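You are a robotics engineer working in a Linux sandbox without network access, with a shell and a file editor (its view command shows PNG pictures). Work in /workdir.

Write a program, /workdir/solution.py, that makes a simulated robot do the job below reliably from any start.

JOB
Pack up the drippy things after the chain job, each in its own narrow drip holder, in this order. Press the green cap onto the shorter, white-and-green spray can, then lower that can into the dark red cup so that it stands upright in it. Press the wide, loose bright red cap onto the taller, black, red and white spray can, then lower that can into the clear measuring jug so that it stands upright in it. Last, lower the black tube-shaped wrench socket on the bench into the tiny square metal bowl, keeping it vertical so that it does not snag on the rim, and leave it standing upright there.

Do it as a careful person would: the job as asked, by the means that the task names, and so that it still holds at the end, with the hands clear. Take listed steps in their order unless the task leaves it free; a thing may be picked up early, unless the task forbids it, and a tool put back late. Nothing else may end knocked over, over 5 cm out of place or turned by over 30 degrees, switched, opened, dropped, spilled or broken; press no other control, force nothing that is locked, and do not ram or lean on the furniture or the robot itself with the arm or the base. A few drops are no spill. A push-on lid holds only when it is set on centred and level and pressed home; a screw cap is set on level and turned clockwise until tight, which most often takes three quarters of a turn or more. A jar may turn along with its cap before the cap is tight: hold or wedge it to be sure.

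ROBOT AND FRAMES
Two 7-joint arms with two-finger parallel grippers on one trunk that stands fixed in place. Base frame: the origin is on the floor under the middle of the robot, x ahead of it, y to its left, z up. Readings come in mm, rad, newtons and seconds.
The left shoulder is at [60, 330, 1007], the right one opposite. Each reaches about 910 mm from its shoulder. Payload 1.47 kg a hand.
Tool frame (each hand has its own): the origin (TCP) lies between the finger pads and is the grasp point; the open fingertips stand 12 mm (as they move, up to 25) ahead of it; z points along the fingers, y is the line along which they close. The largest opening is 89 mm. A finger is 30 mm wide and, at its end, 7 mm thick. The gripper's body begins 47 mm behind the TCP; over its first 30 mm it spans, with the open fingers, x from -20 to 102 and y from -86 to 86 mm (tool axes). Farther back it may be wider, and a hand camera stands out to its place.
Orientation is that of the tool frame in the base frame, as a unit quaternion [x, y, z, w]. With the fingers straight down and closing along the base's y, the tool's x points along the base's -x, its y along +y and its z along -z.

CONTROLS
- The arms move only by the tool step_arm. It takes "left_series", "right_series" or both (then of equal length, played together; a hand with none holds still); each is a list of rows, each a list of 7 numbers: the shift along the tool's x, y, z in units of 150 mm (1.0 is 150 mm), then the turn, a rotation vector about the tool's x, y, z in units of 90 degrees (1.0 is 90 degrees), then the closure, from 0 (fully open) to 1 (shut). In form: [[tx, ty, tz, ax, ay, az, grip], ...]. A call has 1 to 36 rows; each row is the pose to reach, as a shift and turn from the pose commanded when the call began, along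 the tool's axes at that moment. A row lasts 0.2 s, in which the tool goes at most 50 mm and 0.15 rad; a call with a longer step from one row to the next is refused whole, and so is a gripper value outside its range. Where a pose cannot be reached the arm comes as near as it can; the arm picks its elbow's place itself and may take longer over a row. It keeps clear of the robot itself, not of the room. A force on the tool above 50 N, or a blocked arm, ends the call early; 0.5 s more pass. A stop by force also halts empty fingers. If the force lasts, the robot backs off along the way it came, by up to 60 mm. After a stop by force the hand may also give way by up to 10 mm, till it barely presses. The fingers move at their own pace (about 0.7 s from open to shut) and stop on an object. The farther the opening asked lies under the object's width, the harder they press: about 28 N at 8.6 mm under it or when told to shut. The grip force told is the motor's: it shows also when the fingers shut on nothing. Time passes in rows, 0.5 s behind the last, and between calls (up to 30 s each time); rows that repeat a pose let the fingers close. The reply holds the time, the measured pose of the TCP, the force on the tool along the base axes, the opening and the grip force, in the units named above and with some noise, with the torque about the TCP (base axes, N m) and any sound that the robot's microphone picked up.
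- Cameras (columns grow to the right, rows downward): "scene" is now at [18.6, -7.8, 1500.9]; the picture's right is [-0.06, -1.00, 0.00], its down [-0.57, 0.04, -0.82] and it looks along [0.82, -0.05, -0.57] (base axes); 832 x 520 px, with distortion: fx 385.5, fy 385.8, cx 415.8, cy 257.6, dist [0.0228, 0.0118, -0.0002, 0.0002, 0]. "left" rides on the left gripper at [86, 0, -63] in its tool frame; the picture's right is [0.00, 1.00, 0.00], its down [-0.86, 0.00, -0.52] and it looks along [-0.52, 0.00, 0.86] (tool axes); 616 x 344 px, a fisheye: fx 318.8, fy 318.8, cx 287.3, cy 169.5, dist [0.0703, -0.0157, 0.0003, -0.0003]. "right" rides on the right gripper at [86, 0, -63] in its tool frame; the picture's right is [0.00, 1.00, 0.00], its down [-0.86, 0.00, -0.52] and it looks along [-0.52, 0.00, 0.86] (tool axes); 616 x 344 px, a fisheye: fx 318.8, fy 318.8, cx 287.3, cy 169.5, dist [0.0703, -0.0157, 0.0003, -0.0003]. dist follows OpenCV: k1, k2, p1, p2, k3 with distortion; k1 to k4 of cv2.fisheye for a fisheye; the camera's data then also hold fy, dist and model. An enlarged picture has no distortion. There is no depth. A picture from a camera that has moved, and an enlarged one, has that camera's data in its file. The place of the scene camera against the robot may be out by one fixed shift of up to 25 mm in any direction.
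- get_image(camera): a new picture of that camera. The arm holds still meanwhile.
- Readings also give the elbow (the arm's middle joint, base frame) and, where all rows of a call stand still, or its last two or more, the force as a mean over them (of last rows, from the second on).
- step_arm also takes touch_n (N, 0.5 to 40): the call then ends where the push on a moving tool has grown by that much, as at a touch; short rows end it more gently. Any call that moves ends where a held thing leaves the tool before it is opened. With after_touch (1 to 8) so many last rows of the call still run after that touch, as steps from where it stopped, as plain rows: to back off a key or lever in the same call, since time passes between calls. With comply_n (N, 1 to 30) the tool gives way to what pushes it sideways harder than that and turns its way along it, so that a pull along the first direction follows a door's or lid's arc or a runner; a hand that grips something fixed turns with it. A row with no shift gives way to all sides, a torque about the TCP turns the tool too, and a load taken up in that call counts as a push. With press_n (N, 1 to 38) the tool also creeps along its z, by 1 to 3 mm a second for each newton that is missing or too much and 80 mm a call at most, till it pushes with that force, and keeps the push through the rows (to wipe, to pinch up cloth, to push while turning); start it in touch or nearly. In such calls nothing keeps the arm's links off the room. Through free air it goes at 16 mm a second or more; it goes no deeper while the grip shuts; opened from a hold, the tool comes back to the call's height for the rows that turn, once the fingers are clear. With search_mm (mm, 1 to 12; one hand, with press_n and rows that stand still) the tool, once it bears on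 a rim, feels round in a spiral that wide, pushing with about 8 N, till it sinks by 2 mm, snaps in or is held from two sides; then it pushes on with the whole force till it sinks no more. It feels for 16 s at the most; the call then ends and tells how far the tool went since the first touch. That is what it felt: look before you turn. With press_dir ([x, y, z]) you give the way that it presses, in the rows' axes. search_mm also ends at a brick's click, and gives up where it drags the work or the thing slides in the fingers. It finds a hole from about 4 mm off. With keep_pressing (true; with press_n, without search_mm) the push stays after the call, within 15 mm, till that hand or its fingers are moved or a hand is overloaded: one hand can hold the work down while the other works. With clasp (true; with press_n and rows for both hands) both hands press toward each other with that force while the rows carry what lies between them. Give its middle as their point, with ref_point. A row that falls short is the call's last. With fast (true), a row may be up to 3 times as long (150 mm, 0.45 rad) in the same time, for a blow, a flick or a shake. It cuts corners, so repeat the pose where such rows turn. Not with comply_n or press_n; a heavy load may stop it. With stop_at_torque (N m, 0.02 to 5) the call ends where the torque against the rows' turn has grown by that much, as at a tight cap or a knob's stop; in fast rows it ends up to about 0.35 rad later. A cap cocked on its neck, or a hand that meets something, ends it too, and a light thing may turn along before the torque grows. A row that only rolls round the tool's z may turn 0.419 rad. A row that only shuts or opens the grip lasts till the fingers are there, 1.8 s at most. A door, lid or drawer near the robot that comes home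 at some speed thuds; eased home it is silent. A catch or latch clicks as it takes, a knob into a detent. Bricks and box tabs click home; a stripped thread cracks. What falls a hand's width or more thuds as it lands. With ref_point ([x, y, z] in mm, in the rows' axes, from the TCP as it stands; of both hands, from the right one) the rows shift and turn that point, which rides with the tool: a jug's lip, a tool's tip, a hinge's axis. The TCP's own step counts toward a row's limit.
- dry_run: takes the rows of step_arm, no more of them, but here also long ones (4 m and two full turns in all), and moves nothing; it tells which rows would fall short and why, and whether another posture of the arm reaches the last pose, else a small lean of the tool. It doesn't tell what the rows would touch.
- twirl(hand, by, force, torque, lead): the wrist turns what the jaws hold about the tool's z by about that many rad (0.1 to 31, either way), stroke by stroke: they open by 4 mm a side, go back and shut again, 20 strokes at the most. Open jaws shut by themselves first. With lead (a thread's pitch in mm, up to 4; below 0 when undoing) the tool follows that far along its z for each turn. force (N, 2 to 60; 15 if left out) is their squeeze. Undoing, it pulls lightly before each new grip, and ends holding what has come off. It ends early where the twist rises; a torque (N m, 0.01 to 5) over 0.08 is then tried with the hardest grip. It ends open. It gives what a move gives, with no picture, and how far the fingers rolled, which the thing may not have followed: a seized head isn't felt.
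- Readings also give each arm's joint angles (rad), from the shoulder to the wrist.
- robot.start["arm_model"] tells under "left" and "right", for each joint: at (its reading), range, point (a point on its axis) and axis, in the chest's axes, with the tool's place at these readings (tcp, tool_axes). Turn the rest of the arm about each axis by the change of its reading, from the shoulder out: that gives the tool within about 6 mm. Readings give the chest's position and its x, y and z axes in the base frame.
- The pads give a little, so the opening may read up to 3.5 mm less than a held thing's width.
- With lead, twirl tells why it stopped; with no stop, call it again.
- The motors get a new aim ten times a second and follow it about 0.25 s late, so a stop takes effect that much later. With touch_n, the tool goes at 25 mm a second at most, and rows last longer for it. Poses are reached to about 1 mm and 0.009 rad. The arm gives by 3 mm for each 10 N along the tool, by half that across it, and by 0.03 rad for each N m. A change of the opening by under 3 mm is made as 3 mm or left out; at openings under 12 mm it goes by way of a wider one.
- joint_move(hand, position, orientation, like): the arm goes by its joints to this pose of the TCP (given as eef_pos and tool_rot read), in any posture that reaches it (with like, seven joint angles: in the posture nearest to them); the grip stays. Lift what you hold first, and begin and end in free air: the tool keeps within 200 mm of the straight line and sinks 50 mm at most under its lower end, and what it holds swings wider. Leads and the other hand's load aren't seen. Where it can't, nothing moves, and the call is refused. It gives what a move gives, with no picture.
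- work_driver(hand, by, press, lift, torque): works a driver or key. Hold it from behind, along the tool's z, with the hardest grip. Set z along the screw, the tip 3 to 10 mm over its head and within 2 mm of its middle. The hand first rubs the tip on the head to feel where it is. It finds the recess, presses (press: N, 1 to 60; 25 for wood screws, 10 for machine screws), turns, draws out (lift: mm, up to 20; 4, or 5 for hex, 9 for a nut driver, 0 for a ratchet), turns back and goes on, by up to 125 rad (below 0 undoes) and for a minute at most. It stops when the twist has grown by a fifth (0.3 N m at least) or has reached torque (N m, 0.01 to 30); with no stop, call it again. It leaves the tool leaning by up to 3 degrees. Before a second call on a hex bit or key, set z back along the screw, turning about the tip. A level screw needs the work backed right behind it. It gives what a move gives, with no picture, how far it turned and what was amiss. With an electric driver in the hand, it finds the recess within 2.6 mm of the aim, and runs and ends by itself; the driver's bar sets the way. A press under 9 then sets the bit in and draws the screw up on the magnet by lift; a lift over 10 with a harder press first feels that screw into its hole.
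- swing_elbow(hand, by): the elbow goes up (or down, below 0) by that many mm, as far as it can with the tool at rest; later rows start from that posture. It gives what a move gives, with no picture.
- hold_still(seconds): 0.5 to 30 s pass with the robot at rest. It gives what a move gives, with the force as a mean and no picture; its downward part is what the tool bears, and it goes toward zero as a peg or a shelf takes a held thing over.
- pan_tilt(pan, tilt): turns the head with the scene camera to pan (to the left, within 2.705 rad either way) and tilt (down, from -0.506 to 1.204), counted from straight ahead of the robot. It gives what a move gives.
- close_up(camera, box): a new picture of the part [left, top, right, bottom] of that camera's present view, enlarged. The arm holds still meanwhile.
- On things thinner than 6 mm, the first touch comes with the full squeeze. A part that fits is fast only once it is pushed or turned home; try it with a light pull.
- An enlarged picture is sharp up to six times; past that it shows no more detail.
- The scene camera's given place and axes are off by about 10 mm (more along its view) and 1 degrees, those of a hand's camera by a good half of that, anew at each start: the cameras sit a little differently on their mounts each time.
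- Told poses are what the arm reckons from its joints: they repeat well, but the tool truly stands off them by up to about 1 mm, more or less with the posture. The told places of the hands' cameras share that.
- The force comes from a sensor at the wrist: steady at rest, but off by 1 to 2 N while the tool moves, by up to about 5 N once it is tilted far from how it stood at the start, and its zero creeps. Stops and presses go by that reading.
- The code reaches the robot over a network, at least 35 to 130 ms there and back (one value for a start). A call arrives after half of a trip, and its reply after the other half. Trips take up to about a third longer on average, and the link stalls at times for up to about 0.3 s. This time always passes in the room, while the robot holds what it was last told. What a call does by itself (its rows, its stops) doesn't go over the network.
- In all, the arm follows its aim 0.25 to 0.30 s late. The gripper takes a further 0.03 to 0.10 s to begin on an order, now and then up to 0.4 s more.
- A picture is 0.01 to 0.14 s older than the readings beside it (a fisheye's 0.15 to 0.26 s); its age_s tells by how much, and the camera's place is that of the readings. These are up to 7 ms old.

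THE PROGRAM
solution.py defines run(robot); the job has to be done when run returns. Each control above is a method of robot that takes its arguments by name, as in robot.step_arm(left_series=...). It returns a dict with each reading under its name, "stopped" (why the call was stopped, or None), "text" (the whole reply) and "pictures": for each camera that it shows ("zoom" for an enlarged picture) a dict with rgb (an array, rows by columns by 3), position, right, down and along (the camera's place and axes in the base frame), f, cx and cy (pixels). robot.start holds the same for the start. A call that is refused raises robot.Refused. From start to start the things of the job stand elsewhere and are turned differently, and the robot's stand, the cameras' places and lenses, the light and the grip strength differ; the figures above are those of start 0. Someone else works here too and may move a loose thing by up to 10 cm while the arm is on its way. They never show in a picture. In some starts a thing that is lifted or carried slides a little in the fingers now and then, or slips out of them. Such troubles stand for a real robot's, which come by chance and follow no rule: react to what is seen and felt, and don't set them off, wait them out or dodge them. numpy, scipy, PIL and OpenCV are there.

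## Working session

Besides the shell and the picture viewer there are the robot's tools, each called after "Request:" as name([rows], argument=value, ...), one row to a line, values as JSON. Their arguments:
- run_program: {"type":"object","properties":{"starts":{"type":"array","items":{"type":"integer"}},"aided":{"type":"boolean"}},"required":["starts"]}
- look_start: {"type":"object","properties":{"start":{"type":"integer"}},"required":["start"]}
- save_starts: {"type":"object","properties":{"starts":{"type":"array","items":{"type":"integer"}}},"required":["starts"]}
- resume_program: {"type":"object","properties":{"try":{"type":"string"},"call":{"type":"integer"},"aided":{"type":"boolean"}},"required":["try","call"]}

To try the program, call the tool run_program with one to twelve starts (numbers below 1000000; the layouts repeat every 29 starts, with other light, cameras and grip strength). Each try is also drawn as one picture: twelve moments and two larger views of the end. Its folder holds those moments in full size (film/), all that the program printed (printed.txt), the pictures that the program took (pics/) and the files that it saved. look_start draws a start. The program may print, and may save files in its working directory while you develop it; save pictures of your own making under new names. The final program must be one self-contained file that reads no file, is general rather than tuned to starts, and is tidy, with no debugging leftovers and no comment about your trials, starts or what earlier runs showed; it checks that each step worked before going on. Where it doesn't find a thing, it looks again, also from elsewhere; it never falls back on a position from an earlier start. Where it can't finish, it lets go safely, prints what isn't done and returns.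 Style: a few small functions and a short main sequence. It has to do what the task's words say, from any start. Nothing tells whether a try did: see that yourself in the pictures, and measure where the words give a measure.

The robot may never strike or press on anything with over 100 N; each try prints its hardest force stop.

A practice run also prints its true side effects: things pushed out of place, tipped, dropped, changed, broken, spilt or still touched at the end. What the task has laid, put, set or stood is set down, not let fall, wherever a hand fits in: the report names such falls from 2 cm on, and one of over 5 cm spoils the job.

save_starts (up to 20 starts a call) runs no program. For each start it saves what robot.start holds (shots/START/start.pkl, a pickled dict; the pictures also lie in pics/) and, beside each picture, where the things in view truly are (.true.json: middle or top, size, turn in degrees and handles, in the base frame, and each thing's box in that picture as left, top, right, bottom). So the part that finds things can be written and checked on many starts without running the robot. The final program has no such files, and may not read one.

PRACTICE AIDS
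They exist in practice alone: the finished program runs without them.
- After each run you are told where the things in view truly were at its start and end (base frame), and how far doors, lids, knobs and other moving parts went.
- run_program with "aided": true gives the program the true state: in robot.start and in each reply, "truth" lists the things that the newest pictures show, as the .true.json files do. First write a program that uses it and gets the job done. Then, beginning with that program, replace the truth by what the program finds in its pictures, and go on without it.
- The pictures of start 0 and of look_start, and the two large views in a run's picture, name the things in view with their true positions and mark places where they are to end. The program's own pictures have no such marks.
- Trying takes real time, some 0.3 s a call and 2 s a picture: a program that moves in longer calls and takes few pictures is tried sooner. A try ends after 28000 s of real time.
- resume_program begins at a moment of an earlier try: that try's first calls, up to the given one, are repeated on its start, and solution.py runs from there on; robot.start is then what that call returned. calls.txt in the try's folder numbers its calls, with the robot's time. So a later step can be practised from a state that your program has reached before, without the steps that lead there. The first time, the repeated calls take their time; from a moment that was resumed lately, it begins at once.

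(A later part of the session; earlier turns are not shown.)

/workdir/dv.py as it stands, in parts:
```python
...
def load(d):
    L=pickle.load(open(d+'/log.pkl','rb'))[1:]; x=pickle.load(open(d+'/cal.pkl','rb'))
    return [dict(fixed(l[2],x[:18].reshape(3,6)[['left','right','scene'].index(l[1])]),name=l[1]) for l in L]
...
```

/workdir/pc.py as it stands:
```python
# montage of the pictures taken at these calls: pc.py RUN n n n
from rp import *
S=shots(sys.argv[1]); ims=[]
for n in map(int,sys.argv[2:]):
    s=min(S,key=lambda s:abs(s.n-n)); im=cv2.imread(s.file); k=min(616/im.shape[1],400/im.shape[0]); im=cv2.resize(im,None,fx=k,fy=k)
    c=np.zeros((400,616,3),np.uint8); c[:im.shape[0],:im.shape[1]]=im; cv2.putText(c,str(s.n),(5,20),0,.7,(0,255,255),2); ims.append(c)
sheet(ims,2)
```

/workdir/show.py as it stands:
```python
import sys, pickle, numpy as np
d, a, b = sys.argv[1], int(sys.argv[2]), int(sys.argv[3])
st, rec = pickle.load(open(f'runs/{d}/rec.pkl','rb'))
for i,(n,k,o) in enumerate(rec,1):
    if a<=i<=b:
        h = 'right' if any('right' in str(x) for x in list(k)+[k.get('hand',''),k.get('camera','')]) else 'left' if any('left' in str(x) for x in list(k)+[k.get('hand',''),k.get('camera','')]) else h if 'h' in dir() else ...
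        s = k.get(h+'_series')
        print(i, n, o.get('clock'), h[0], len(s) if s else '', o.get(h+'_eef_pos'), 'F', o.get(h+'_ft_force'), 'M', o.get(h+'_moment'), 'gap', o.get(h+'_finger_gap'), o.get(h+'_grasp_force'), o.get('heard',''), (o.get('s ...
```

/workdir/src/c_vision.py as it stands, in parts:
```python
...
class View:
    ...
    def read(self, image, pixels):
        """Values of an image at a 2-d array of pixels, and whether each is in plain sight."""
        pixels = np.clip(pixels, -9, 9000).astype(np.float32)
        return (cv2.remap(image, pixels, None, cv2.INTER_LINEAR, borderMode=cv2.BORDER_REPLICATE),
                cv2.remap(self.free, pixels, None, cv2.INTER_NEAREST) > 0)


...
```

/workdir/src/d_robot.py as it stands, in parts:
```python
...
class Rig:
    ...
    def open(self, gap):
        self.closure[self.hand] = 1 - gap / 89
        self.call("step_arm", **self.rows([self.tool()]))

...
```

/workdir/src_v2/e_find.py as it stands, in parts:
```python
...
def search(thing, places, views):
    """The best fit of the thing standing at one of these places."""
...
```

```bash
cd /workdir; for s in 0 18; do echo == $s; grep -v "find \(cup\|socket\|bowl\|jug\|short\|tall\)\|glow\|dry" runs/035_start$s/log.txt | cut -c1-185 | head -64; done
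```

```text
== 0
[37] find green cap  ([599.2, 351.4, 820.0], 0.0) [0.22] err [-0.8, 1.4, 0.0] truetilt 0
[37] find red cap  ([589.2, -369.5, 820.0], 0.0) [0.22] err [-0.8, 0.5, -0.5] truetilt 0
[38] NOPLAN green cap 403
[39] plan green cap [598.5, 351.4, 849.9] left lean 45.0 yaw -0.0
[44] find green cap  ([599.6, 350.9, 861.1], 179.7) [0.14] err [-0.6, 0.9, -4.9] truetilt 0
[44] TROUBLE no free way
[49] find green cap  ([599.4, 351.3, 861.4], 179.6) [0.21] err [-0.7, 1.2, -4.6] truetilt 0
[49] find red cap  ([587.8, -368.5, 871.0], 179.7) [0.25] err [-2.3, 1.6, -0.5] truetilt 0
[50] NOPLAN green cap 403
[51] plan green cap [598.8, 350.6, 844.9] left lean 53.0 yaw 50.0
[56] find green cap  ([599.9, 350.7, 860.8], 179.3) [0.15] err [-0.3, 0.6, -5.2] truetilt 0
[60] find green cap  ([599.3, 349.3, 856.4], 179.3) [0.16] err [-0.9, -0.8, -9.6] truetilt 0
[67] hold green cap [0.13, 0.16, 0.15, 0.14] grip [-1.6, 1.7, 13.0] tilt 179.1 err [-0.5, -0.9, -9.5] truetilt 0
[67] weight green cap 0.1
[67] NOSEAT 403
[68] seat green cap [661.4, 430.3, 852.7] up 0.0 lean -36.1 yaw -59.9
[72] hold green cap [0.08, 0.12, 0.1, 0.09] grip [-1.6, 1.7, 13.0] tilt 90.1 err [-4.3, 7.2, 0.9] truetilt 89 axis [-0.5, 0.9, -0.0]
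[75] step_arm t 140.9 left [654.9, 441.3, 855.9] F [-0.2, -0.2, 0.7] gap 65.7   the force on the tool changed by as much as was asked; the   []
[81] find green cap  ([661.0, 421.6, 852.1], 88.9) [0.32] err [-1.9, 2.3, -0.5] truetilt 90 axis [-0.5, 0.9, 0.0]
[81] find red cap  ([586.3, -367.6, 871.1], 179.1) [0.26] err [-4.0, 2.8, -0.4] truetilt 0
[83] plan green cap [645.4, 447.6, 854.1] left lean -45.0 yaw 121.0
[88] find green cap  ([661.2, 421.7, 852.5], 88.9) [0.28] err [-1.6, 2.4, -0.0] truetilt 90 axis [-0.5, 0.9, 0.0]
[92] find green cap  ([661.3, 421.7, 852.9], 88.8) [0.26] err [-1.5, 2.5, 0.3] truetilt 90 axis [-0.5, 0.9, 0.0]
[98] hold green cap [0.32, 0.32, 0.31, 0.31] grip [-1.0, 1.2, 30.8] tilt 89.0 err [-1.7, 2.7, 0.6] truetilt 90 axis [-0.5, 0.9, 0.0]
[98] weight green cap 0.1
[99] seat green cap [700.0, 300.0, 820.0] up 1.0 lean 43.8 yaw 0.3
[103] hold green cap [None, 0.16, 0.15, 0.14] grip [-0.9, 0.6, 32.3] tilt 10.1 err [2.1, 0.7, 2.5] truetilt 178 axis [-0.2, 0.0, 1.0]
[106] step_arm t 199.1 left [699.8, 299.7, 860.1] F [0.1, -0.3, 1.1] gap 66.0   the force on the tool changed by as much as was asked; the   []
[107] REALLY INVERTED NOW green cap
[141] find green cap  ([692.2, 298.7, 820.0], 0.0) [0.16, 0.17, 0.08, 0.07] err [-5.8, -1.3, -6.0] truetilt 168 axis [0.0, 0.0, 1.0]
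[141] find red cap  ([589.1, -369.5, 868.2], 178.9) [0.2] err [-1.0, 0.9, -3.3] truetilt 0
[142] NOPLAN green cap 403
[143] plan green cap [691.5, 298.8, 849.9] left lean 45.0 yaw -10.0
[148] find green cap  ([692.3, 298.3, 865.0], 179.9) [0.14] err [-5.7, -1.6, -7.0] truetilt 168 axis [-0.0, 0.0, -1.0]
[152] find green cap  ([692.0, 298.4, 864.7], 179.8) [0.12] err [-6.0, -1.6, -7.3] truetilt 168 axis [-0.0, 0.0, -1.0]
[158] hold green cap [None, 0.11, 0.11, 0.1] grip [5.6, 1.1, 17.5] tilt 118.4 err [-0.3, -0.7, -1.6] truetilt 180 axis [0.9, -0.1, -0.5]
[158] weight green cap 0.2
[158] NOSEAT 403
[159] seat green cap [638.6, 530.3, 852.7] up 0.0 lean 73.1 yaw 59.3
[163] hold green cap [0.04, 0.11, 0.04, 0.03] grip [5.3, 1.4, 16.9] tilt 141.6 err [-1.9, -3.8, -3.8] truetilt 152 axis [0.3, 0.5, -0.8]
[166] step_arm t 298.3 left [646.6, 544.3, 861.7] F [0.4, 0.4, 3.0] gap 64.7   the force on the tool changed by as much as was asked; the   []
[173] find green cap  ([634.8, 533.1, 852.5], 89.7) [0.21] err [-0.2, 1.7, -0.4] truetilt 90 axis [0.5, 0.9, 0.0]
[173] find red cap  ([588.1, -369.1, 869.0], 178.7) [0.24] err [-2.0, 1.5, -2.5] truetilt 0
[174] NOPLAN green cap 403
[175] plan green cap [647.2, 553.4, 853.8] left lean 23.0 yaw 58.5
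[180] find green cap  ([634.5, 532.7, 852.7], 89.8) [0.19] err [-0.4, 1.3, -0.2] truetilt 90 axis [0.5, 0.9, 0.0]
[184] find green cap  ([634.5, 532.5, 852.8], 89.9) [0.17] err [-0.5, 1.1, -0.1] truetilt 90 axis [0.5, 0.9, 0.0]
[190] hold green cap [0.07, 0.12, 0.12, 0.11] grip [-1.3, -0.3, 23.4] tilt 89.9 err [0.3, 0.3, 0.9] truetilt 90 axis [0.5, 0.9, 0.0]
[190] weight green cap 0.1
[190] NOSEAT 403
[191] seat green cap [638.6, 630.3, 852.7] up 0.0 lean 23.0 yaw 60.1
[195] hold green cap [0.11, 0.17, 0.17, 0.17] grip [-1.4, -1.1, 23.4] tilt 90.4 err [-0.4, 0.5, 0.7] truetilt 90 axis [0.5, 0.9, -0.0]
[198] step_arm t 349.2 left [650.9, 650.4, 854.3] F [-0.3, -0.3, 1.0] gap 64.7   the force on the tool changed by as much as was asked; the   []
[204] find green cap  ([638.1, 631.1, 852.8], 89.9) [0.2] err [-0.4, 1.0, -0.1] truetilt 90 axis [0.5, 0.9, 0.0]
[204] find red cap  ([587.9, -368.9, 869.3], 178.7) [0.23] err [-2.3, 1.7, -2.2] truetilt 0
[205] NOPLAN green cap 403
[206] plan green cap [650.0, 651.7, 854.1] left lean 23.0 yaw 59.9
[211] find green cap  ([637.8, 631.3, 852.9], 89.8) [0.19] err [-0.7, 1.2, -0.0] truetilt 90 axis [0.5, 0.9, 0.0]
[215] find green cap  ([638.1, 630.8, 852.8], 89.7) [0.14] err [-0.6, 0.9, -0.1] truetilt 90 axis [0.5, 0.9, 0.0]
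[221] hold green cap [0.09, 0.14, 0.14, 0.14] grip [-2.2, -0.7, 23.5] tilt 89.9 err [-0.0, 0.4, 0.1] truetilt 90 axis [0.5, 0.9, 0.0]
[221] weight green cap 0.2
[221] NOSEAT 403
[222] seat green cap [638.6, 630.3, 852.7] up 0.0 lean 23.2 yaw 59.5
[226] hold green cap [0.1, 0.18, 0.18, 0.17] grip [-2.0, -1.6, 23.4] tilt 90.5 err [-0.2, 0.4, 0.6] truetilt 91 axis [0.5, 0.9, -0.0]
== 18
[37] find green cap  ([599.9, 401.2, 820.0], 0.0) [0.17] err [-0.1, 1.2, 0.0] truetilt 0
[37] find red cap  ([589.4, -320.0, 820.0], 0.0) [0.25] err [-0.6, -0.0, -0.5] truetilt 0
[38] NOPLAN green cap 754
[39] plan green cap [599.5, 401.9, 849.1] left lean 53.0 yaw -60.0
[44] find green cap  ([599.4, 401.1, 864.2], 179.7) [0.14] err [-0.7, 1.2, -1.8] truetilt 0
[48] find green cap  ([599.8, 401.3, 862.6], 179.7) [0.12, 0.03, 0.02, 0.02] err [-0.3, 1.4, -3.4] truetilt 0
[54] hold green cap [0.04, 0.07, 0.06, 0.06] grip [-0.4, -0.9, 16.6] tilt 179.6 err [-1.1, 1.7, -3.8] truetilt 0
[54] weight green cap 0.4
[54] NOSEAT 754
[55] seat green cap [561.4, 519.7, 852.7] up 0.0 lean -36.6 yaw 59.9
[59] hold green cap [0.11, 0.17, 0.17, 0.17] grip [-0.9, -1.6, 16.2] tilt 90.1 err [-2.3, -3.2, 0.8] truetilt 90 axis [-0.5, -0.9, -0.0]
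[62] step_arm t 126.4 left [553.4, 505.7, 855.5] F [-0.2, 0.3, 0.6] gap 65.3   the force on the tool changed by as much as was asked; the   []
[68] find green cap  ([561.7, 520.5, 852.2], 90.0) [0.22] err [-1.0, -2.4, -0.8] truetilt 90 axis [-0.5, -0.9, 0.0]
[68] find red cap  ([587.7, -319.1, 871.1], 179.6) [0.24] err [-2.4, 1.1, -0.4] truetilt 0
[70] plan green cap [546.5, 494.6, 853.4] left lean -23.0 yaw -120.4
[75] find green cap  ([561.9, 520.8, 851.9], 90.1) [0.28] err [-0.9, -1.9, -1.2] truetilt 90 axis [-0.5, -0.9, -0.0]
[79] find green cap  ([562.1, 520.9, 851.7], 90.2) [0.25] err [-1.0, -1.7, -1.3] truetilt 90 axis [-0.5, -0.9, -0.0]
[85] hold green cap [0.13, 0.17, 0.16, 0.16] grip [-0.7, -1.3, 30.2] tilt 90.3 err [-0.2, -2.5, -1.1] truetilt 90 axis [-0.5, -0.9, -0.0]
[85] weight green cap 0.3
[86] seat green cap [550.0, 500.0, 820.0] up 1.0 lean 67.2 yaw 0.5
[90] hold green cap [0.28, 0.29, 0.29, 0.28] grip [-0.1, -0.7, 30.1] tilt 0.2 err [0.6, -0.2, 2.4] truetilt 178 axis [-0.0, -0.0, 1.0]
[93] step_arm t 184.6 left [549.9, 500.4, 852.8] F [-0.2, 0.1, 0.1] gap 64.7   the force on the tool changed by as much as was asked; the   []
[94] REALLY INVERTED NOW green cap
[128] find green cap  ([548.5, 502.4, 820.0], 0.0) [0.12, 0.13, 0.07, 0.07] err [-0.5, 1.4, 0.0] truetilt 180 axis [0.0, 0.0, 1.0]
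[128] find red cap  ([588.2, -319.2, 869.8], 179.6) [0.19] err [-1.9, 1.0, -1.7] truetilt 0
[129] NOPLAN green cap 767
[130] plan green cap [547.8, 502.3, 849.9] left lean 45.0 yaw 10.0
[136] find green cap  ([548.8, 501.8, 865.5], 179.8) [0.15] err [-0.2, 0.8, -0.5] truetilt 180 axis [-0.0, -0.0, -1.0]
[140] find green cap  ([548.8, 501.6, 865.5], 179.6) [0.13] err [-0.3, 0.5, -0.5] truetilt 180 axis [-0.0, -0.0, -1.0]
[146] hold green cap [0.04, 0.09, 0.08, 0.06] grip [0.1, 0.5, 15.6] tilt 177.4 err [-1.6, 0.1, -0.1] truetilt 180 axis [-0.0, -0.0, -1.0]
[146] weight green cap 0.3
[146] NOSEAT 767
[147] seat green cap [611.4, 419.7, 852.7] up 0.0 lean -42.4 yaw 59.7
[151] hold green cap [0.12, 0.13, 0.12, 0.12] grip [-0.6, 0.7, 15.7] tilt 89.7 err [-1.0, 0.1, 0.7] truetilt 92 axis [-0.5, -0.9, 0.0]
[154] step_arm t 283.6 left [604.7, 406.0, 855.3] F [0.1, 0.3, 0.2] gap 66.0   the force on the tool changed by as much as was asked; the   []
[160] find green cap  ([617.1, 421.4, 851.5], 89.8) [0.27] err [1.3, 1.7, -1.5] truetilt 90 axis [-0.5, -0.9, 0.0]
[160] find red cap  ([587.4, -318.9, 870.2], 179.2) [0.24] err [-2.8, 1.4, -1.3] truetilt 0
[161] NOPLAN green cap 767
[162] plan green cap [604.7, 400.7, 848.5] left lean 0.0 yaw 59.0
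[167] find green cap  ([616.1, 420.7, 852.3], 89.9) [0.31] err [0.5, 0.9, -0.6] truetilt 90 axis [-0.5, -0.9, 0.0]
[171] find green cap  ([615.7, 420.4, 852.8], 89.9) [0.28] err [0.2, 0.5, -0.2] truetilt 90 axis [-0.5, -0.9, 0.0]
[178] hold green cap [0.11, 0.17, 0.12, 0.12] grip [2.9, -0.0, 24.3] tilt 90.1 err [0.6, -0.3, 0.7] truetilt 90 axis [-0.5, -0.9, -0.0]
[178] weight green cap 0.3
[178] NOSEAT 767
[179] seat green cap [561.4, 669.7, 852.7] up 0.0 lean 0.0 yaw 59.4
[183] hold green cap [0.17, 0.18, 0.18, 0.16] grip [2.8, 0.2, 24.2] tilt 90.1 err [0.2, 0.1, 0.2] truetilt 90 axis [-0.5, -0.9, -0.0]
[186] step_arm t 341.8 left [550.0, 648.9, 850.5] F [-0.1, 0.2, 0.2] gap 65.3   the force on the tool changed by as much as was asked; the   []
[192] find green cap  ([562.5, 671.0, 852.1], 89.9) [0.28] err [1.0, 1.1, -0.8] truetilt 90 axis [-0.5, -0.9, 0.0]
[192] find red cap  ([586.8, -318.8, 870.6], 178.9) [0.25] err [-3.5, 1.6, -0.9] truetilt 0
[194] plan green cap [547.3, 644.8, 853.6] left lean 45.0 yaw 59.9
[199] find green cap  ([562.3, 670.3, 851.7], 89.9) [0.27] err [0.6, 0.5, -1.2] truetilt 90 axis [-0.5, -0.9, 0.0]
[203] find green cap  ([562.1, 669.7, 851.4], 89.8) [0.31] err [0.5, -0.2, -1.5] truetilt 90 axis [-0.5, -0.9, 0.0]
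[209] hold green cap [None, 0.16, 0.14, 0.13] grip [-6.3, -0.1, 31.4] tilt 90.1 err [1.4, -0.5, -6.3] truetilt 90 axis [-0.5, -0.9, -0.0]
[209] weight green cap 0.5
[210] seat green cap [600.0, 400.0, 820.0] up 1.0 lean -45.3 yaw 60.5
[214] hold green cap [0.01, 0.19, 0.19, 0.18] grip [-1.6, 0.6, 28.3] tilt 0.6 err [-0.7, -0.7, 0.7] truetilt 2
[217] step_arm t 396.3 left [601.6, 401.3, 850.4] F [-0.1, 0.5, 0.5] gap 64.7   the force on the tool changed by as much as was asked; the   []
[223] find green cap  ([600.3, 400.2, 820.0], 0.0) [None] err [-0.7, -0.8, 0.0] truetilt 0
[223] find red cap  ([586.5, -318.6, 870.9], 178.7) [0.26] err [-3.9, 1.9, -0.6] truetilt 0
[224] plan green cap [600.0, 400.6, 850.2] left lean 30.0 yaw -60.0
[229] find green cap  ([600.2, 401.0, 820.0], 0.0) [0.3] err [-0.8, -0.0, 0.0] truetilt 0
[233] find green cap  ([600.3, 401.3, 820.0], 0.0) [0.22] err [-0.7, 0.3, 0.0] truetilt 0
[239] hold green cap [0.18, 0.19, 0.19, 0.15] grip [-0.2, -0.2, 29.8] tilt 0.5 err [-0.4, 0.5, -0.0] truetilt 0
[239] weight green cap 0.4
```

```bash
cd /workdir; cat > t46.py <<'EOF'
import glob,re,collections,os
tot=0; C=collections.defaultdict(list)
for d in sorted(glob.glob('runs/0*')):
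    r=int(d[5:8])
    if r<15 or r in (30,31,33,35): continue
    if os.path.exists(d+'/log.txt'):
        L=open(d+'/log.txt').read().split('\n'); tot+=1; seen=set()
        for i,l in enumerate(L):
            m=re.search(r'TROUBLE the (.*) has left the fingers',l)
            if m:
                n=m.group(1); t=next((re.search(r'truetilt (\d+)',x).group(1) for x in L[i:] if f'find {n}' in x and 'truetilt' in x),'?')
                C[n].append(f"{d[5:].replace('_start',':')}={t}")
    elif os.path.exists(d+'/printed.txt'):
        tot+=1
        for m in re.findall(r'the (.*) has left the fingers',open(d+'/printed.txt').read()): C[m].append(f"{d[5:].replace('_start',':')}=u")
print(tot)
for n,v in C.items(): print(n,len(v),' '.join(v))
EOF
python3 t46.py; python3 pc.py 035_start0 103 109 147 157
```

```text
126
tall can 23 015:10=90 020:0=90 020:1=90 020:22=90 020:27=90 020:4=90 020:5=90 020:5=90 021:1=0 021:14=0 021:21=0 021:22=0 021:5=0 021:8=0 022:14=90 022:21=90 023:0=90 023:1=90 023:22=90 023:4=90 027:102=0 028:120=0 032:216=u
red cap 5 015:16=0 026:1=90 029:201=u 034:212=0 034:212=180
green cap 10 015:18=0 021:5=0 023:6=0 026:0=87 026:1=90 026:12=90 026:9=80 027:107=0 034:116=0 034:216=0
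short can 37 018:8=90 018:8=90 020:0=0 020:1=90 020:22=90 020:27=87 020:4=0 020:5=90 021:1=0 021:14=0 021:21=0 021:22=0 021:5=0 021:8=0 022:1=90 022:14=90 022:21=90 022:22=90 022:5=90 022:6=90 023:0=90 023:1=90 023:22=90 023:4=90 023:5=90 023:6=90 025:3=0 028:103=0 028:116=90 029:205=u 032:215=u 032:216=u 032:218=u 032:218=u 032:218=u 032:218=u 032:220=u
socket 1 026:1=0
```

View /workdir/my/m.png

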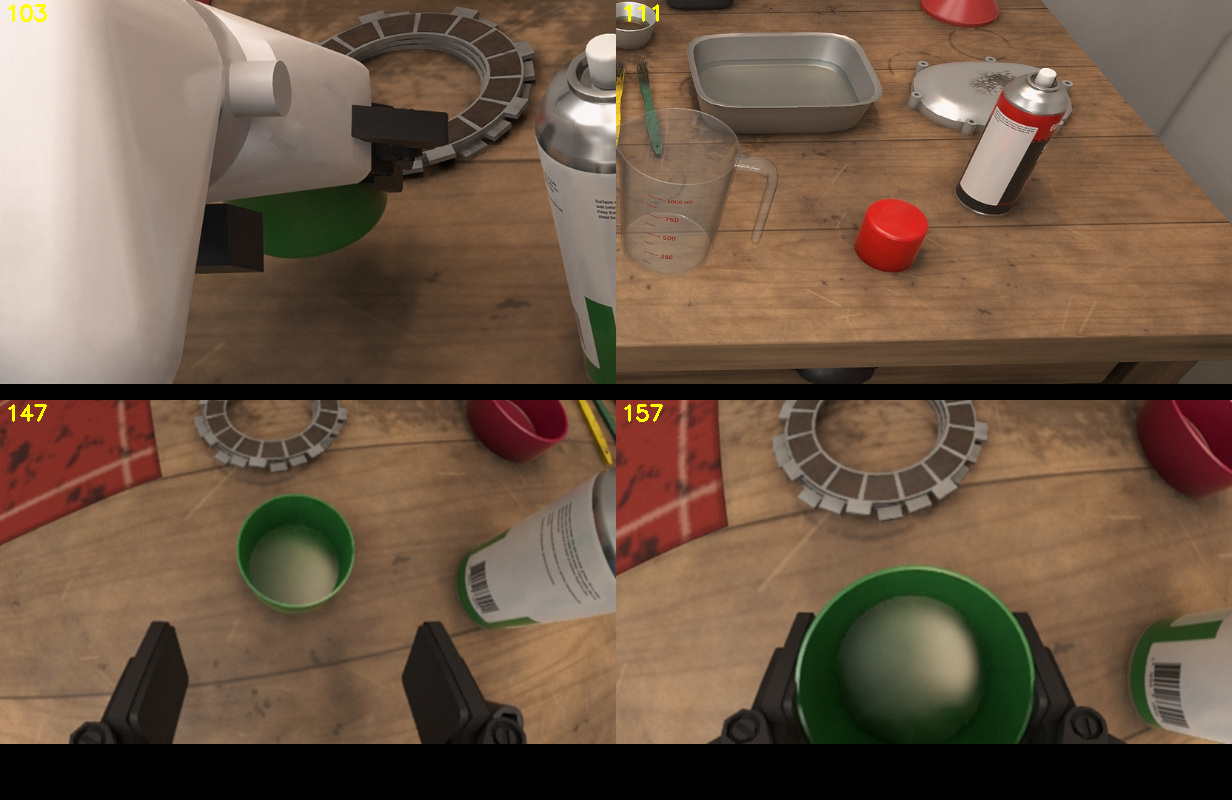

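```bash
cd /workdir; for s in 212 7; do echo == $s; grep -v "find \(cup\|socket\|bowl\|jug\|short\|tall\|red\)\|glow\|dry\|weight\|NOSEAT" runs/035_start$s/log.txt | cut -c1-175 | head -48; done; echo; grep -h "glow" runs/035_start18/log.txt | awk '{print $3,$5}' | sort | uniq -c | tr '\n' ';'
```

```text
== 212
[37] find green cap  ([599.2, 350.9, 820.0], 0.0) [0.2] err [-0.8, 0.9, 0.0] truetilt 0
[38] NOPLAN green cap 624
[39] plan green cap [599.1, 351.7, 849.1] left lean 53.0 yaw -80.0
[44] find green cap  ([599.2, 350.7, 861.4], 179.7) [0.16] err [-0.9, 0.8, -4.6] truetilt 0
[48] find green cap  ([599.6, 351.3, 860.8], 179.8) [0.17] err [-0.5, 1.3, -5.2] truetilt 0
[54] hold green cap [0.11, 0.12, 0.12, 0.12] grip [-0.1, -1.0, 16.2] tilt 179.9 err [0.1, 1.4, -4.9] truetilt 0
[55] seat green cap [561.4, 469.7, 852.7] up 0.0 lean -37.0 yaw 60.2
[60] hold green cap [0.08, 0.16, 0.15, 0.15] grip [-0.8, -3.0, 17.2] tilt 72.8 err [-2.6, -3.9, 1.4] truetilt 90 axis [-0.5, -0.8, 0.3]
[63] step_arm t 117.2 left [553.1, 454.1, 861.0] F [0.2, -0.1, 0.2] gap 64.9   the force on the tool changed by as much as was asked; the   []
[69] find green cap  ([564.2, 475.8, 851.2], 90.0) [0.19] err [-1.1, -2.3, -1.8] truetilt 90 axis [-0.5, -0.9, 0.0]
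[71] plan green cap [549.3, 449.4, 852.6] left lean 45.0 yaw 60.6
[76] find green cap  ([564.5, 476.4, 850.1], 90.5) [0.26] err [-0.8, -1.6, -3.1] truetilt 90 axis [-0.5, -0.9, -0.0]
[80] find green cap  ([564.2, 476.3, 850.8], 90.1) [0.22] err [-1.0, -1.8, -2.3] truetilt 90 axis [-0.5, -0.9, -0.0]
[86] hold green cap [None, 0.16, 0.16, 0.09] grip [-0.7, -2.1, 29.7] tilt 118.1 err [-1.8, -2.1, 1.6] truetilt 90 axis [-0.4, -0.8, -0.5]
[87] seat green cap [561.4, 669.7, 852.7] up 0.0 lean 16.8 yaw 59.8
[91] hold green cap [0.13, 0.17, 0.16, 0.15] grip [-0.7, -1.9, 29.7] tilt 89.8 err [-1.0, -1.3, 2.4] truetilt 117 axis [-0.5, -0.9, 0.0]
[94] step_arm t 164.9 left [546.7, 644.3, 862.3] F [-0.3, 0.5, 0.3] gap 64.9   the force on the tool changed by as much as was asked; the   []
[100] find green cap MISSING ([561.4, 670.1, 852.7], 90.0) [-0.08, -0.06] err [-22.1, -50.8, 9.7] truetilt 180 axis [-0.5, -0.9, 0.0]
[132] find green cap MISSING ([561.4, 670.1, 852.7], 90.0) [-0.04, 0.11, 0.1, 0.1] err [-22.1, -50.8, 9.7] truetilt 180 axis [-0.5, -0.9, 0.0]
[132] TROUBLE the green cap is not found
[165] find green cap MISSING ([561.4, 670.1, 852.7], 90.0) [-0.04, 0.12, 0.12, 0.12] err [-22.1, -50.8, 9.7] truetilt 180 axis [-0.5, -0.9, 0.0]
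[165] TROUBLE the green cap is not found
[198] find green cap MISSING ([561.4, 670.1, 852.7], 90.0) [-0.05, 0.11, 0.11, 0.11] err [-22.1, -50.8, 9.7] truetilt 180 axis [-0.5, -0.9, 0.0]
[198] TROUBLE the green cap is not found
[231] find green cap MISSING ([561.4, 670.1, 852.7], 90.0) [-0.04, 0.1, 0.1, 0.1] err [-22.1, -50.8, 9.7] truetilt 180 axis [-0.5, -0.9, 0.0]
[231] TROUBLE the green cap is not found
[264] find green cap  ([569.0, 717.1, 849.7], 89.8) [-0.04, 0.12, 0.12, 0.12] err [-0.2, -6.7, 6.8] truetilt 180 axis [0.1, -1.0, 0.0]
[266] plan green cap [572.7, 687.0, 851.2] left lean -45.0 yaw -82.8
[271] find green cap MISSING ([569.0, 717.1, 849.7], 89.8) [-0.03, -0.05] err [-0.2, -6.7, 6.8] truetilt 180 axis [0.1, -1.0, 0.0]
[271] TROUBLE the green cap is not where it was
[306] find green cap  ([568.7, 717.7, 848.8], 89.6) [0.12, 0.12, 0.12, 0.12] err [0.5, -6.0, 6.0] truetilt 180 axis [0.2, -1.0, 0.0]
[308] plan green cap [573.7, 687.8, 850.5] left lean -45.0 yaw -80.4
[313] find green cap MISSING ([568.7, 717.7, 848.8], 89.6) [-0.02, -0.03] err [0.5, -6.0, 6.0] truetilt 180 axis [0.2, -1.0, 0.0]
[313] TROUBLE the green cap is not where it was
[347] find green cap  ([567.2, 722.0, 842.5], 89.5) [0.11, 0.1, 0.1, 0.1] err [-0.9, -1.7, -0.3] truetilt 180 axis [0.2, -1.0, 0.0]
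[349] plan green cap [572.3, 692.0, 843.3] left lean 53.0 yaw 99.7
[354] find green cap  ([571.7, 702.7, 820.0], 0.0) [0.07, 0.23, -0.1] err [-0.3, 1.7, 0.0] truetilt 180 axis [0.0, 0.0, 1.0]
[354] TROUBLE the green cap is not where it was
[359] find green cap  ([573.6, 704.1, 820.0], 0.0) [0.16] err [1.6, 3.1, 0.0] truetilt 180 axis [0.0, 0.0, 1.0]
[360] NOPLAN green cap 689
[361] plan green cap [573.1, 703.7, 849.9] left lean 45.0 yaw 40.0
[366] find green cap  ([572.4, 702.8, 865.0], 179.9) [0.15] err [0.3, 1.8, -1.0] truetilt 180 axis [-0.0, -0.0, -1.0]
[370] find green cap  ([571.5, 701.9, 865.1], 179.7) [0.15] err [-0.6, 0.8, -0.9] truetilt 180 axis [-0.0, -0.0, -1.0]
[374] TROUBLE the green cap has left the fingers
[409] find green cap  ([570.4, 703.6, 820.0], 0.0) [0.19, 0.13, 0.12, 0.12] err [1.4, 1.6, 0.0] truetilt 180 axis [0.0, 0.0, 1.0]
[410] NOPLAN green cap 650
[411] plan green cap [569.9, 703.1, 849.9] left lean 45.0 yaw 40.0
[416] find green cap  ([569.1, 702.9, 865.1], 179.8) [0.14] err [0.0, 0.9, -0.9] truetilt 180 axis [-0.0, -0.0, -1.0]
== 7
[37] find green cap  ([649.7, 400.5, 820.0], 0.0) [0.2] err [-0.3, 0.5, 0.0] truetilt 0
[38] NOPLAN green cap 507
[39] plan green cap [649.8, 401.2, 849.1] left lean 53.0 yaw -100.0
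[44] find green cap  ([649.8, 400.6, 861.3], 179.8) [0.14] err [-0.3, 0.6, -4.7] truetilt 0
[48] find green cap  ([650.1, 400.9, 861.0], 179.8) [0.17] err [0.0, 0.9, -5.0] truetilt 0
[54] hold green cap [0.11, 0.12, 0.12, 0.12] grip [-0.0, -1.2, 16.7] tilt 179.8 err [0.3, 0.6, -5.0] truetilt 0
[55] seat green cap [661.4, 319.7, 852.7] up 0.0 lean -37.5 yaw 59.6
[60] hold green cap [0.12, 0.15, 0.14, 0.14] grip [-0.2, -1.4, 17.0] tilt 89.7 err [-2.1, -3.4, -0.2] truetilt 91 axis [-0.5, -0.9, 0.0]
[63] step_arm t 122.2 left [653.2, 305.1, 854.2] F [-0.5, 0.3, -0.1] gap 64.8   the force on the tool changed by as much as was asked; the   []
[69] find green cap  ([661.9, 320.6, 851.8], 90.0) [0.19] err [-0.7, -3.2, -1.2] truetilt 90 axis [-0.5, -0.9, 0.0]
[70] NOPLAN green cap 507
[71] plan green cap [652.5, 304.5, 848.8] left lean 0.0 yaw 59.8
[76] find green cap  ([661.4, 320.5, 852.1], 90.3) [0.15] err [-1.2, -3.3, -1.0] truetilt 90 axis [-0.5, -0.9, -0.0]
[80] find green cap  ([661.2, 320.5, 852.1], 90.4) [0.15] err [-1.5, -3.3, -1.0] truetilt 90 axis [-0.5, -0.9, -0.0]
[86] hold green cap [0.19, 0.21, 0.21, 0.21] grip [-0.3, 3.2, 18.9] tilt 90.5 err [-2.0, -3.1, -0.4] truetilt 90 axis [-0.5, -0.9, -0.0]
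[87] seat green cap [611.4, 669.7, 852.7] up 0.0 lean -0.3 yaw 60.5
[91] hold green cap [0.18, 0.2, 0.2, 0.2] grip [-0.4, 2.8, 18.5] tilt 90.0 err [-1.7, -4.0, -0.4] truetilt 90 axis [-0.5, -0.9, -0.0]
[94] step_arm t 172.9 left [603.2, 653.7, 849.4] F [-0.5, 0.3, -0.1] gap 64.8   the force on the tool changed by as much as was asked; the   []
[100] find green cap  ([618.2, 669.1, 849.9], 89.8) [0.2] err [-0.2, -1.8, -3.0] truetilt 90 axis [-0.5, -0.9, 0.0]
[102] plan green cap [603.1, 642.8, 851.4] left lean 45.0 yaw 60.2
[107] find green cap  ([618.0, 669.1, 850.0], 90.4) [0.22] err [-0.6, -1.7, -3.2] truetilt 90 axis [-0.5, -0.9, -0.0]
[111] find green cap  ([617.7, 668.7, 850.4], 90.1) [0.22] err [-0.8, -2.2, -2.7] truetilt 90 axis [-0.5, -0.9, -0.0]
[117] hold green cap [None, 0.16, 0.14, 0.12] grip [-0.2, -1.4, 31.9] tilt 113.4 err [-1.0, -0.9, 0.9] truetilt 90 axis [-0.5, -0.8, -0.4]
[118] seat green cap [611.4, 669.7, 852.7] up 0.0 lean 21.3 yaw 61.1
[122] hold green cap [0.12, 0.22, 0.19, 0.16] grip [0.2, 0.2, 28.3] tilt 61.9 err [-1.8, -4.5, -0.6] truetilt 113 axis [-0.4, -0.8, 0.5]
[125] step_arm t 219.3 left [597.7, 644.8, 852.0] F [-1.0, 0.1, 0.6] gap 65.3   the force on the tool changed by as much as was asked; the   []
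[131] find green cap  ([610.7, 675.3, 850.1], 89.8) [0.22] err [0.2, -1.6, -2.9] truetilt 90 axis [-0.5, -0.9, 0.0]
[133] plan green cap [595.5, 649.1, 851.6] left lean 45.0 yaw 60.0
[138] find green cap  ([610.4, 675.4, 850.2], 90.4) [0.22] err [-0.2, -1.5, -3.0] truetilt 90 axis [-0.5, -0.9, -0.0]
[142] find green cap  ([610.1, 675.0, 850.5], 90.1) [0.21] err [-0.3, -1.9, -2.5] truetilt 90 axis [-0.5, -0.9, -0.0]
[148] hold green cap [None, 0.13, 0.13, 0.11] grip [0.0, -2.5, 30.8] tilt 113.5 err [-0.7, -0.8, 0.5] truetilt 90 axis [-0.5, -0.8, -0.4]
[149] seat green cap [611.4, 669.7, 852.7] up 0.0 lean 21.3 yaw 61.1
[153] hold green cap [0.13, 0.22, 0.2, 0.16] grip [0.2, -0.7, 28.5] tilt 62.2 err [-2.2, -4.6, -0.5] truetilt 113 axis [-0.4, -0.8, 0.5]
[156] step_arm t 263.2 left [597.6, 645.0, 852.9] F [-0.9, 0.5, 0.9] gap 65.6   the force on the tool changed by as much as was asked; the   []
[162] find green cap  ([612.2, 673.8, 850.4], 89.9) [0.21] err [-0.3, -2.1, -2.5] truetilt 90 axis [-0.5, -0.9, 0.0]
[164] plan green cap [597.1, 647.5, 851.9] left lean 45.0 yaw 60.0
[169] find green cap  ([612.2, 674.0, 850.3], 90.4) [0.23] err [-0.5, -1.8, -2.8] truetilt 90 axis [-0.5, -0.9, -0.0]
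[173] find green cap  ([612.0, 673.9, 850.5], 90.2) [0.21] err [-0.5, -2.0, -2.6] truetilt 90 axis [-0.5, -0.9, -0.0]
[179] hold green cap [None, 0.14, 0.11, 0.11] grip [0.2, -2.4, 32.0] tilt 113.5 err [-0.2, -1.2, 0.1] truetilt 90 axis [-0.5, -0.8, -0.4]
[180] seat green cap [611.4, 669.7, 852.7] up 0.0 lean 21.5 yaw 60.9
[184] hold green cap [0.13, 0.24, 0.2, 0.17] grip [0.1, -0.0, 28.9] tilt 61.8 err [-2.5, -4.4, -0.6] truetilt 114 axis [-0.4, -0.8, 0.5]
[187] step_arm t 309.7 left [597.3, 644.2, 852.1] F [-0.6, 0.3, 0.7] gap 66.0   the force on the tool changed by as much as was asked; the   []
[193] find green cap  ([612.9, 669.9, 851.6], 89.9) [0.21] err [-1.5, -3.0, -1.3] truetilt 90 axis [-0.5, -0.9, 0.0]
[195] plan green cap [597.9, 643.6, 853.1] left lean 45.0 yaw 60.2
[201] find green cap  ([613.5, 670.6, 851.0], 90.5) [0.23] err [-1.0, -2.3, -2.2] truetilt 90 axis [-0.5, -0.9, -0.0]
[205] find green cap  ([613.7, 670.6, 850.9], 90.2) [0.22] err [-0.7, -2.4, -2.2] truetilt 90 axis [-0.5, -0.9, -0.0]
[211] hold green cap [None, 0.15, 0.12, 0.09] grip [-0.0, -2.2, 32.1] tilt 113.6 err [-0.9, -0.4, 0.9] truetilt 90 axis [-0.5, -0.8, -0.4]
[212] seat green cap [611.4, 669.7, 852.7] up 0.0 lean 21.5 yaw 61.1

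      1 green -0.31;      1 red -0.05;      1 red -0.07;      1 red 0.34;      1 red 0.35;      1 red 0.41;      1 red 0.42;
```

```bash
cd /workdir; python3 show.py 035_start212 371 376; grep -n "left the fingers" -B4 runs/035_start212/log.txt | grep -v find | cut -c1-200 | head -20; grep -v "find \(cup\|socket\|bowl\|jug\|short\|tall\)\|glow\|dry\|weight\|NOSEAT" runs/035_start18/log.txt | cut -c1-175 | awk '/plan red/{f=1} f' | head -60
```

```text
371 step_arm 618.0 l 6 [570.4, 701.5, 850.0] F [-0.7, 2.1, 0.7] M [-0.26, -0.03, -0.21] gap 80.7 0.1  
372 step_arm 619.5 l 1 [570.6, 701.2, 849.9] F [-1.1, 1.9, 0.6] M [-0.23, -0.1, -0.23] gap 65.5 27.4  
373 step_arm 620.5 l 2 [570.3, 701.3, 872.5] F [-1.6, 1.6, 0.1] M [-0.2, -0.16, -0.24] gap 65.5 0.7  
374 step_arm 621.5 l 1 [570.7, 700.8, 873.8] F [-1.0, 1.9, 0.3] M [-0.23, -0.09, -0.23] gap 81.2 0.1  
375 step_arm 625.9 l 18 [399.6, 559.0, 1199.1] F [-0.8, 1.0, 0.4] M [-0.14, -0.08, -0.09] gap 81.2 0.0  
376 joint_move 630.1 l  [400.4, 559.9, 1200.4] F [-1.0, 0.9, 0.1] M [-0.12, -0.13, -0.07] gap 81.2 0.1  
121-[360] NOPLAN green cap 689
122-[361] plan green cap [573.1, 703.7, 849.9] left lean 45.0 yaw 40.0
125:[374] TROUBLE the green cap has left the fingers
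--
152-[442] plan green cap [600.1, 352.8, 852.5] left lean 53.0 yaw 60.1
155:[456] TROUBLE the green cap has left the fingers
--
254-[663] hold green cap [0.21, 0.23, 0.21, 0.2] grip [-1.9, 0.8, 30.6] tilt 90.1 err [-1.6, 2.8, -0.9] truetilt 90 axis [-0.5, 0.9, -0.0]
255-[663] weight green cap 0.4
256-[664] seat green cap [550.0, 150.0, 820.0] up 1.0 lean -45.1 yaw -99.2
257-[665] step_arm t 1111.9 left [548.9, 106.1, 970.7] F [-0.2, 0.2, -0.1] gap 0.0   the held thing left the tool; the commanded pose is now the  []
258:[666] TROUBLE the green cap has left the fingers
--
305-[779] hold green cap [None, 0.17, 0.12, 0.11] grip [-1.3, -0.8, 32.4] tilt 130.2 err [0.5, 1.0, 2.8] truetilt 90 axis [-0.4, -0.7, -0.6]
306-[779] weight green cap 0.2
307-[779] NOSEAT 676
308-[780] seat green cap [561.4, 669.7, 852.7] up 0.0 lean 12.9 yaw 59.6
309:[782] TROUBLE the green cap has left the fingers
--
336-[849] plan green cap [598.0, 343.8, 853.8] left lean 45.0 yaw 60.1
[265] plan red cap [584.6, -317.8, 849.6] right lean 53.0 yaw -0.0
[270] find red cap  ([589.2, -320.3, 867.3], 178.4) [0.14] err [-1.1, 0.4, -4.2] truetilt 0
[274] find red cap  ([589.7, -320.9, 866.2], 178.1) [0.19] err [-0.6, -0.1, -5.3] truetilt 0
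[280] hold red cap [0.12, 0.14, 0.14, 0.14] grip [-0.9, 0.3, 22.1] tilt 178.1 err [-0.2, -0.0, -4.4] truetilt 0
[281] seat red cap [612.8, -472.1, 852.7] up 0.0 lean -36.3 yaw -58.1
[285] hold red cap [0.11, 0.19, 0.19, 0.19] grip [-1.5, -0.5, 21.8] tilt 92.1 err [-2.6, 4.1, 0.6] truetilt 89 axis [-0.5, 0.9, -0.0]
[288] step_arm t 503.9 right [602.8, -453.0, 855.0] F [-0.2, 1.6, -0.8] gap 66.0   the force on the tool changed by as much as was asked; the   []
[294] find red cap  ([612.2, -472.8, 852.2], 90.0) [0.29] err [-0.9, 3.1, -0.8] truetilt 90 axis [-0.5, 0.9, 0.0]
[296] plan red cap [594.7, -443.7, 852.8] right lean 53.0 yaw -59.0
[301] find red cap  ([612.4, -476.2, 848.4], 90.4) [0.32] err [-0.9, -0.5, -4.8] truetilt 90 axis [-0.5, 0.9, -0.0]
[305] find red cap  ([612.2, -475.7, 848.5], 90.0) [0.31] err [-1.2, 0.1, -4.5] truetilt 90 axis [-0.5, 0.9, -0.0]
[311] hold red cap [None, 0.12, 0.11, 0.1] grip [-0.8, -0.3, 34.6] tilt 135.9 err [-1.3, 2.4, 2.5] truetilt 90 axis [-0.4, 0.6, -0.7]
[312] seat red cap [562.8, -572.1, 852.7] up 0.0 lean 6.9 yaw -62.8
[316] hold red cap [0.08, 0.15, 0.12, 0.09] grip [3.0, -2.3, 32.0] tilt 44.6 err [-1.6, 1.5, 2.0] truetilt 136 axis [-0.3, 0.6, 0.7]
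[319] step_arm t 559.6 right [548.2, -544.5, 849.2] F [2.5, -0.2, -1.3] gap 65.3   the force on the tool changed by as much as was asked; the   []
[325] find red cap  ([559.2, -575.1, 851.0], 89.9) [0.27] err [-2.2, 2.2, -2.0] truetilt 90 axis [-0.5, 0.9, 0.0]
[327] plan red cap [542.7, -545.4, 851.7] right lean 53.0 yaw -60.9
[332] find red cap  ([559.7, -576.2, 849.7], 90.1) [0.35] err [-1.9, 1.0, -3.3] truetilt 90 axis [-0.5, 0.9, -0.0]
[336] find red cap  ([559.7, -576.2, 849.1], 89.7) [0.33] err [-1.9, 1.0, -3.8] truetilt 90 axis [-0.5, 0.9, 0.0]
[342] hold red cap [None, 0.12, 0.1, 0.1] grip [-0.9, 0.3, 36.0] tilt 135.6 err [-0.8, 3.1, 4.0] truetilt 90 axis [-0.4, 0.6, -0.7]
[343] seat red cap [562.8, -572.1, 852.7] up 0.0 lean 7.4 yaw -62.8
[347] hold red cap [0.08, 0.12, 0.12, 0.11] grip [-0.9, 0.3, 36.0] tilt 89.7 err [0.4, 0.2, 5.0] truetilt 136 axis [-0.5, 0.9, 0.0]
[350] step_arm t 614.2 right [544.9, -540.9, 865.9] F [1.0, 0.4, -0.8] gap 65.3   the force on the tool changed by as much as was asked; the   []
[356] find red cap MISSING ([563.0, -572.0, 852.7], 90.0) [-0.02, -0.01, -0.04] err [-12.7, 43.1, 6.7] truetilt 180 axis [-0.5, 0.9, 0.0]
[388] find red cap  ([562.1, -596.5, 820.0], 0.0) [-0.02, 0.19, 0.14, 0.13] err [-0.9, -3.5, -0.5] truetilt 180 axis [0.0, 0.0, 1.0]
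[389] NOPLAN red cap 858
[390] plan red cap [561.5, -596.2, 849.9] right lean 45.0 yaw -20.0
[395] find red cap  ([562.0, -595.3, 870.3], 179.9) [0.2] err [-1.0, -2.3, -1.2] truetilt 180 axis [-0.0, 0.0, -1.0]
[399] find red cap  ([561.7, -594.5, 870.6], 179.9) [0.14] err [-1.4, -1.4, -0.9] truetilt 180 axis [-0.0, 0.0, -1.0]
[405] hold red cap [None, 0.13, 0.12, 0.1] grip [2.2, -0.3, 19.9] tilt 151.4 err [-5.4, 0.1, -0.2] truetilt 180 axis [-0.5, 0.2, -0.9]
[406] seat red cap [662.8, -322.1, 852.7] up 0.0 lean -16.1 yaw -60.1
[410] hold red cap [0.08, 0.23, 0.14, 0.14] grip [0.8, -1.4, 20.8] tilt 118.6 err [-1.7, 0.8, 0.6] truetilt 119 axis [-0.4, 0.8, -0.5]
[413] step_arm t 720.2 right [652.7, -303.2, 854.8] F [-0.5, 1.1, -0.5] gap 66.0   the force on the tool changed by as much as was asked; the   []
[419] find red cap  ([666.4, -320.6, 852.6], 90.0) [0.37] err [-0.7, 0.3, -0.4] truetilt 90 axis [-0.5, 0.9, 0.0]
[420] NOPLAN red cap 858
[421] plan red cap [652.5, -297.4, 849.6] right lean 0.0 yaw -59.0
[426] find red cap  ([666.0, -320.6, 852.6], 89.9) [0.33] err [-1.0, 0.4, -0.3] truetilt 90 axis [-0.5, 0.9, 0.0]
[430] find red cap  ([665.6, -320.6, 852.7], 89.8) [0.32] err [-1.2, 0.4, -0.2] truetilt 90 axis [-0.5, 0.9, 0.0]
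[436] hold red cap [0.22, 0.22, 0.22, 0.22] grip [2.0, 1.5, 26.8] tilt 90.0 err [-0.6, 1.3, 0.1] truetilt 90 axis [-0.5, 0.9, -0.0]
[437] seat red cap [662.8, -572.1, 852.7] up 0.0 lean -0.4 yaw -59.2
[441] hold red cap [0.17, 0.2, 0.2, 0.19] grip [2.3, 1.3, 26.9] tilt 90.2 err [-0.5, 0.5, 0.1] truetilt 90 axis [-0.5, 0.9, -0.0]
[444] step_arm t 776.0 right [649.3, -548.3, 849.9] F [0.6, 1.0, -0.5] gap 64.7   the force on the tool changed by as much as was asked; the   []
[451] find red cap  ([661.8, -572.0, 853.1], 90.1) [0.29] err [-1.1, 1.0, 0.1] truetilt 90 axis [-0.5, 0.9, -0.0]
[453] plan red cap [644.6, -542.8, 853.7] right lean 53.0 yaw -59.5
[458] find red cap  ([662.0, -572.8, 852.0], 89.8) [0.32] err [-0.9, 0.2, -0.9] truetilt 90 axis [-0.5, 0.9, 0.0]
[462] find red cap  ([662.0, -573.0, 851.3], 89.7) [0.31] err [-0.8, 0.1, -1.5] truetilt 90 axis [-0.5, 0.9, 0.0]
[468] hold red cap [None, 0.21, 0.13, 0.13] grip [-2.2, -3.8, 36.3] tilt 90.2 err [-0.8, -2.4, -4.5] truetilt 90 axis [-0.5, 0.9, -0.0]
[469] seat red cap [650.0, -300.0, 820.0] up 1.0 lean -37.5 yaw -59.4
[473] hold red cap [0.32, 0.33, 0.33, 0.33] grip [0.2, -1.7, 34.2] tilt 0.7 err [-1.3, 0.7, 1.0] truetilt 0
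[476] step_arm t 834.5 right [651.9, -299.8, 855.2] F [-0.3, 1.6, -0.7] gap 64.7   the force on the tool changed by as much as was asked; the   []
[477] REALLY INVERTED NOW red cap
[511] find red cap  ([651.0, -300.2, 820.0], 0.0) [0.28, 0.27, 0.09, 0.09] err [-1.0, 0.8, -0.5] truetilt 0
[512] plan red cap [650.5, -300.3, 850.2] right lean 30.0 yaw 10.0
[517] find red cap  ([651.2, -300.6, 820.0], 0.0) [0.33] err [-0.8, 0.4, -0.5] truetilt 0
[521] find red cap  ([651.1, -300.8, 820.0], 0.0) [0.29] err [-0.9, 0.2, -0.5] truetilt 0
[527] hold red cap [0.19, 0.21, 0.21, 0.18] grip [0.0, -0.1, 29.7] tilt 0.0 err [-1.5, 0.1, -0.6] truetilt 0
[528] seat red cap [632.0, -167.4, 967.5] up 1.0 lean 30.1 yaw 20.5
[529] step_arm t 919.8 right [624.7, -269.2, 996.4] F [1.6, 1.1, -2.3] gap 0.0   the held thing left the tool; the commanded pose is now the  []
[530] TROUBLE the red cap has left the fingers
[564] find red cap  ([753.3, -287.8, 820.0], 0.0) [-0.05, 0.16, 0.13, 0.13] err [101.3, 13.2, -23.5] truetilt 0
```

```bash
cd /workdir; cat > /tmp/t.py <<'EOF'
import pickle,glob
for d in sorted(glob.glob('runs/0[23]*/rec.pkl')):
    st,rec=pickle.load(open(d,'rb')); shut={}
    for i,(n,k,o) in enumerate(rec,1):
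        for h in('left','right'):
            if n=='step_arm' and h+'_series' in k: shut[h]=k[h+'_series'][-1][6]>.99
            g,f=o.get(h+'_finger_gap'),o.get(h+'_grasp_force')
            if shut.get(h) and g is not None and g>15 and f<12: print(d[5:-8],i,n,g,f,(o.get('stopped') or '')[20:70],o.get('heard',''))
EOF
python3 /tmp/t.py
```

```text
023_start6 50 step_arm 66.1 1.5  
027_start107 50 step_arm 65.9 0.1  
030_start5 212 step_arm 57.1 1.5  
031_start14 200 step_arm 43.2 2.3 ft hand): the held thing left the tool; the comman 
031_start14 420 step_arm 64.9 0.3  
035_start212 373 step_arm 65.5 0.7  
035_start212 455 step_arm 64.9 0.4  
035_start212 781 step_arm 62.1 1.8  
035_start212 861 step_arm 66.0 0.2  
035_start7 713 step_arm 63.9 1.9  
```

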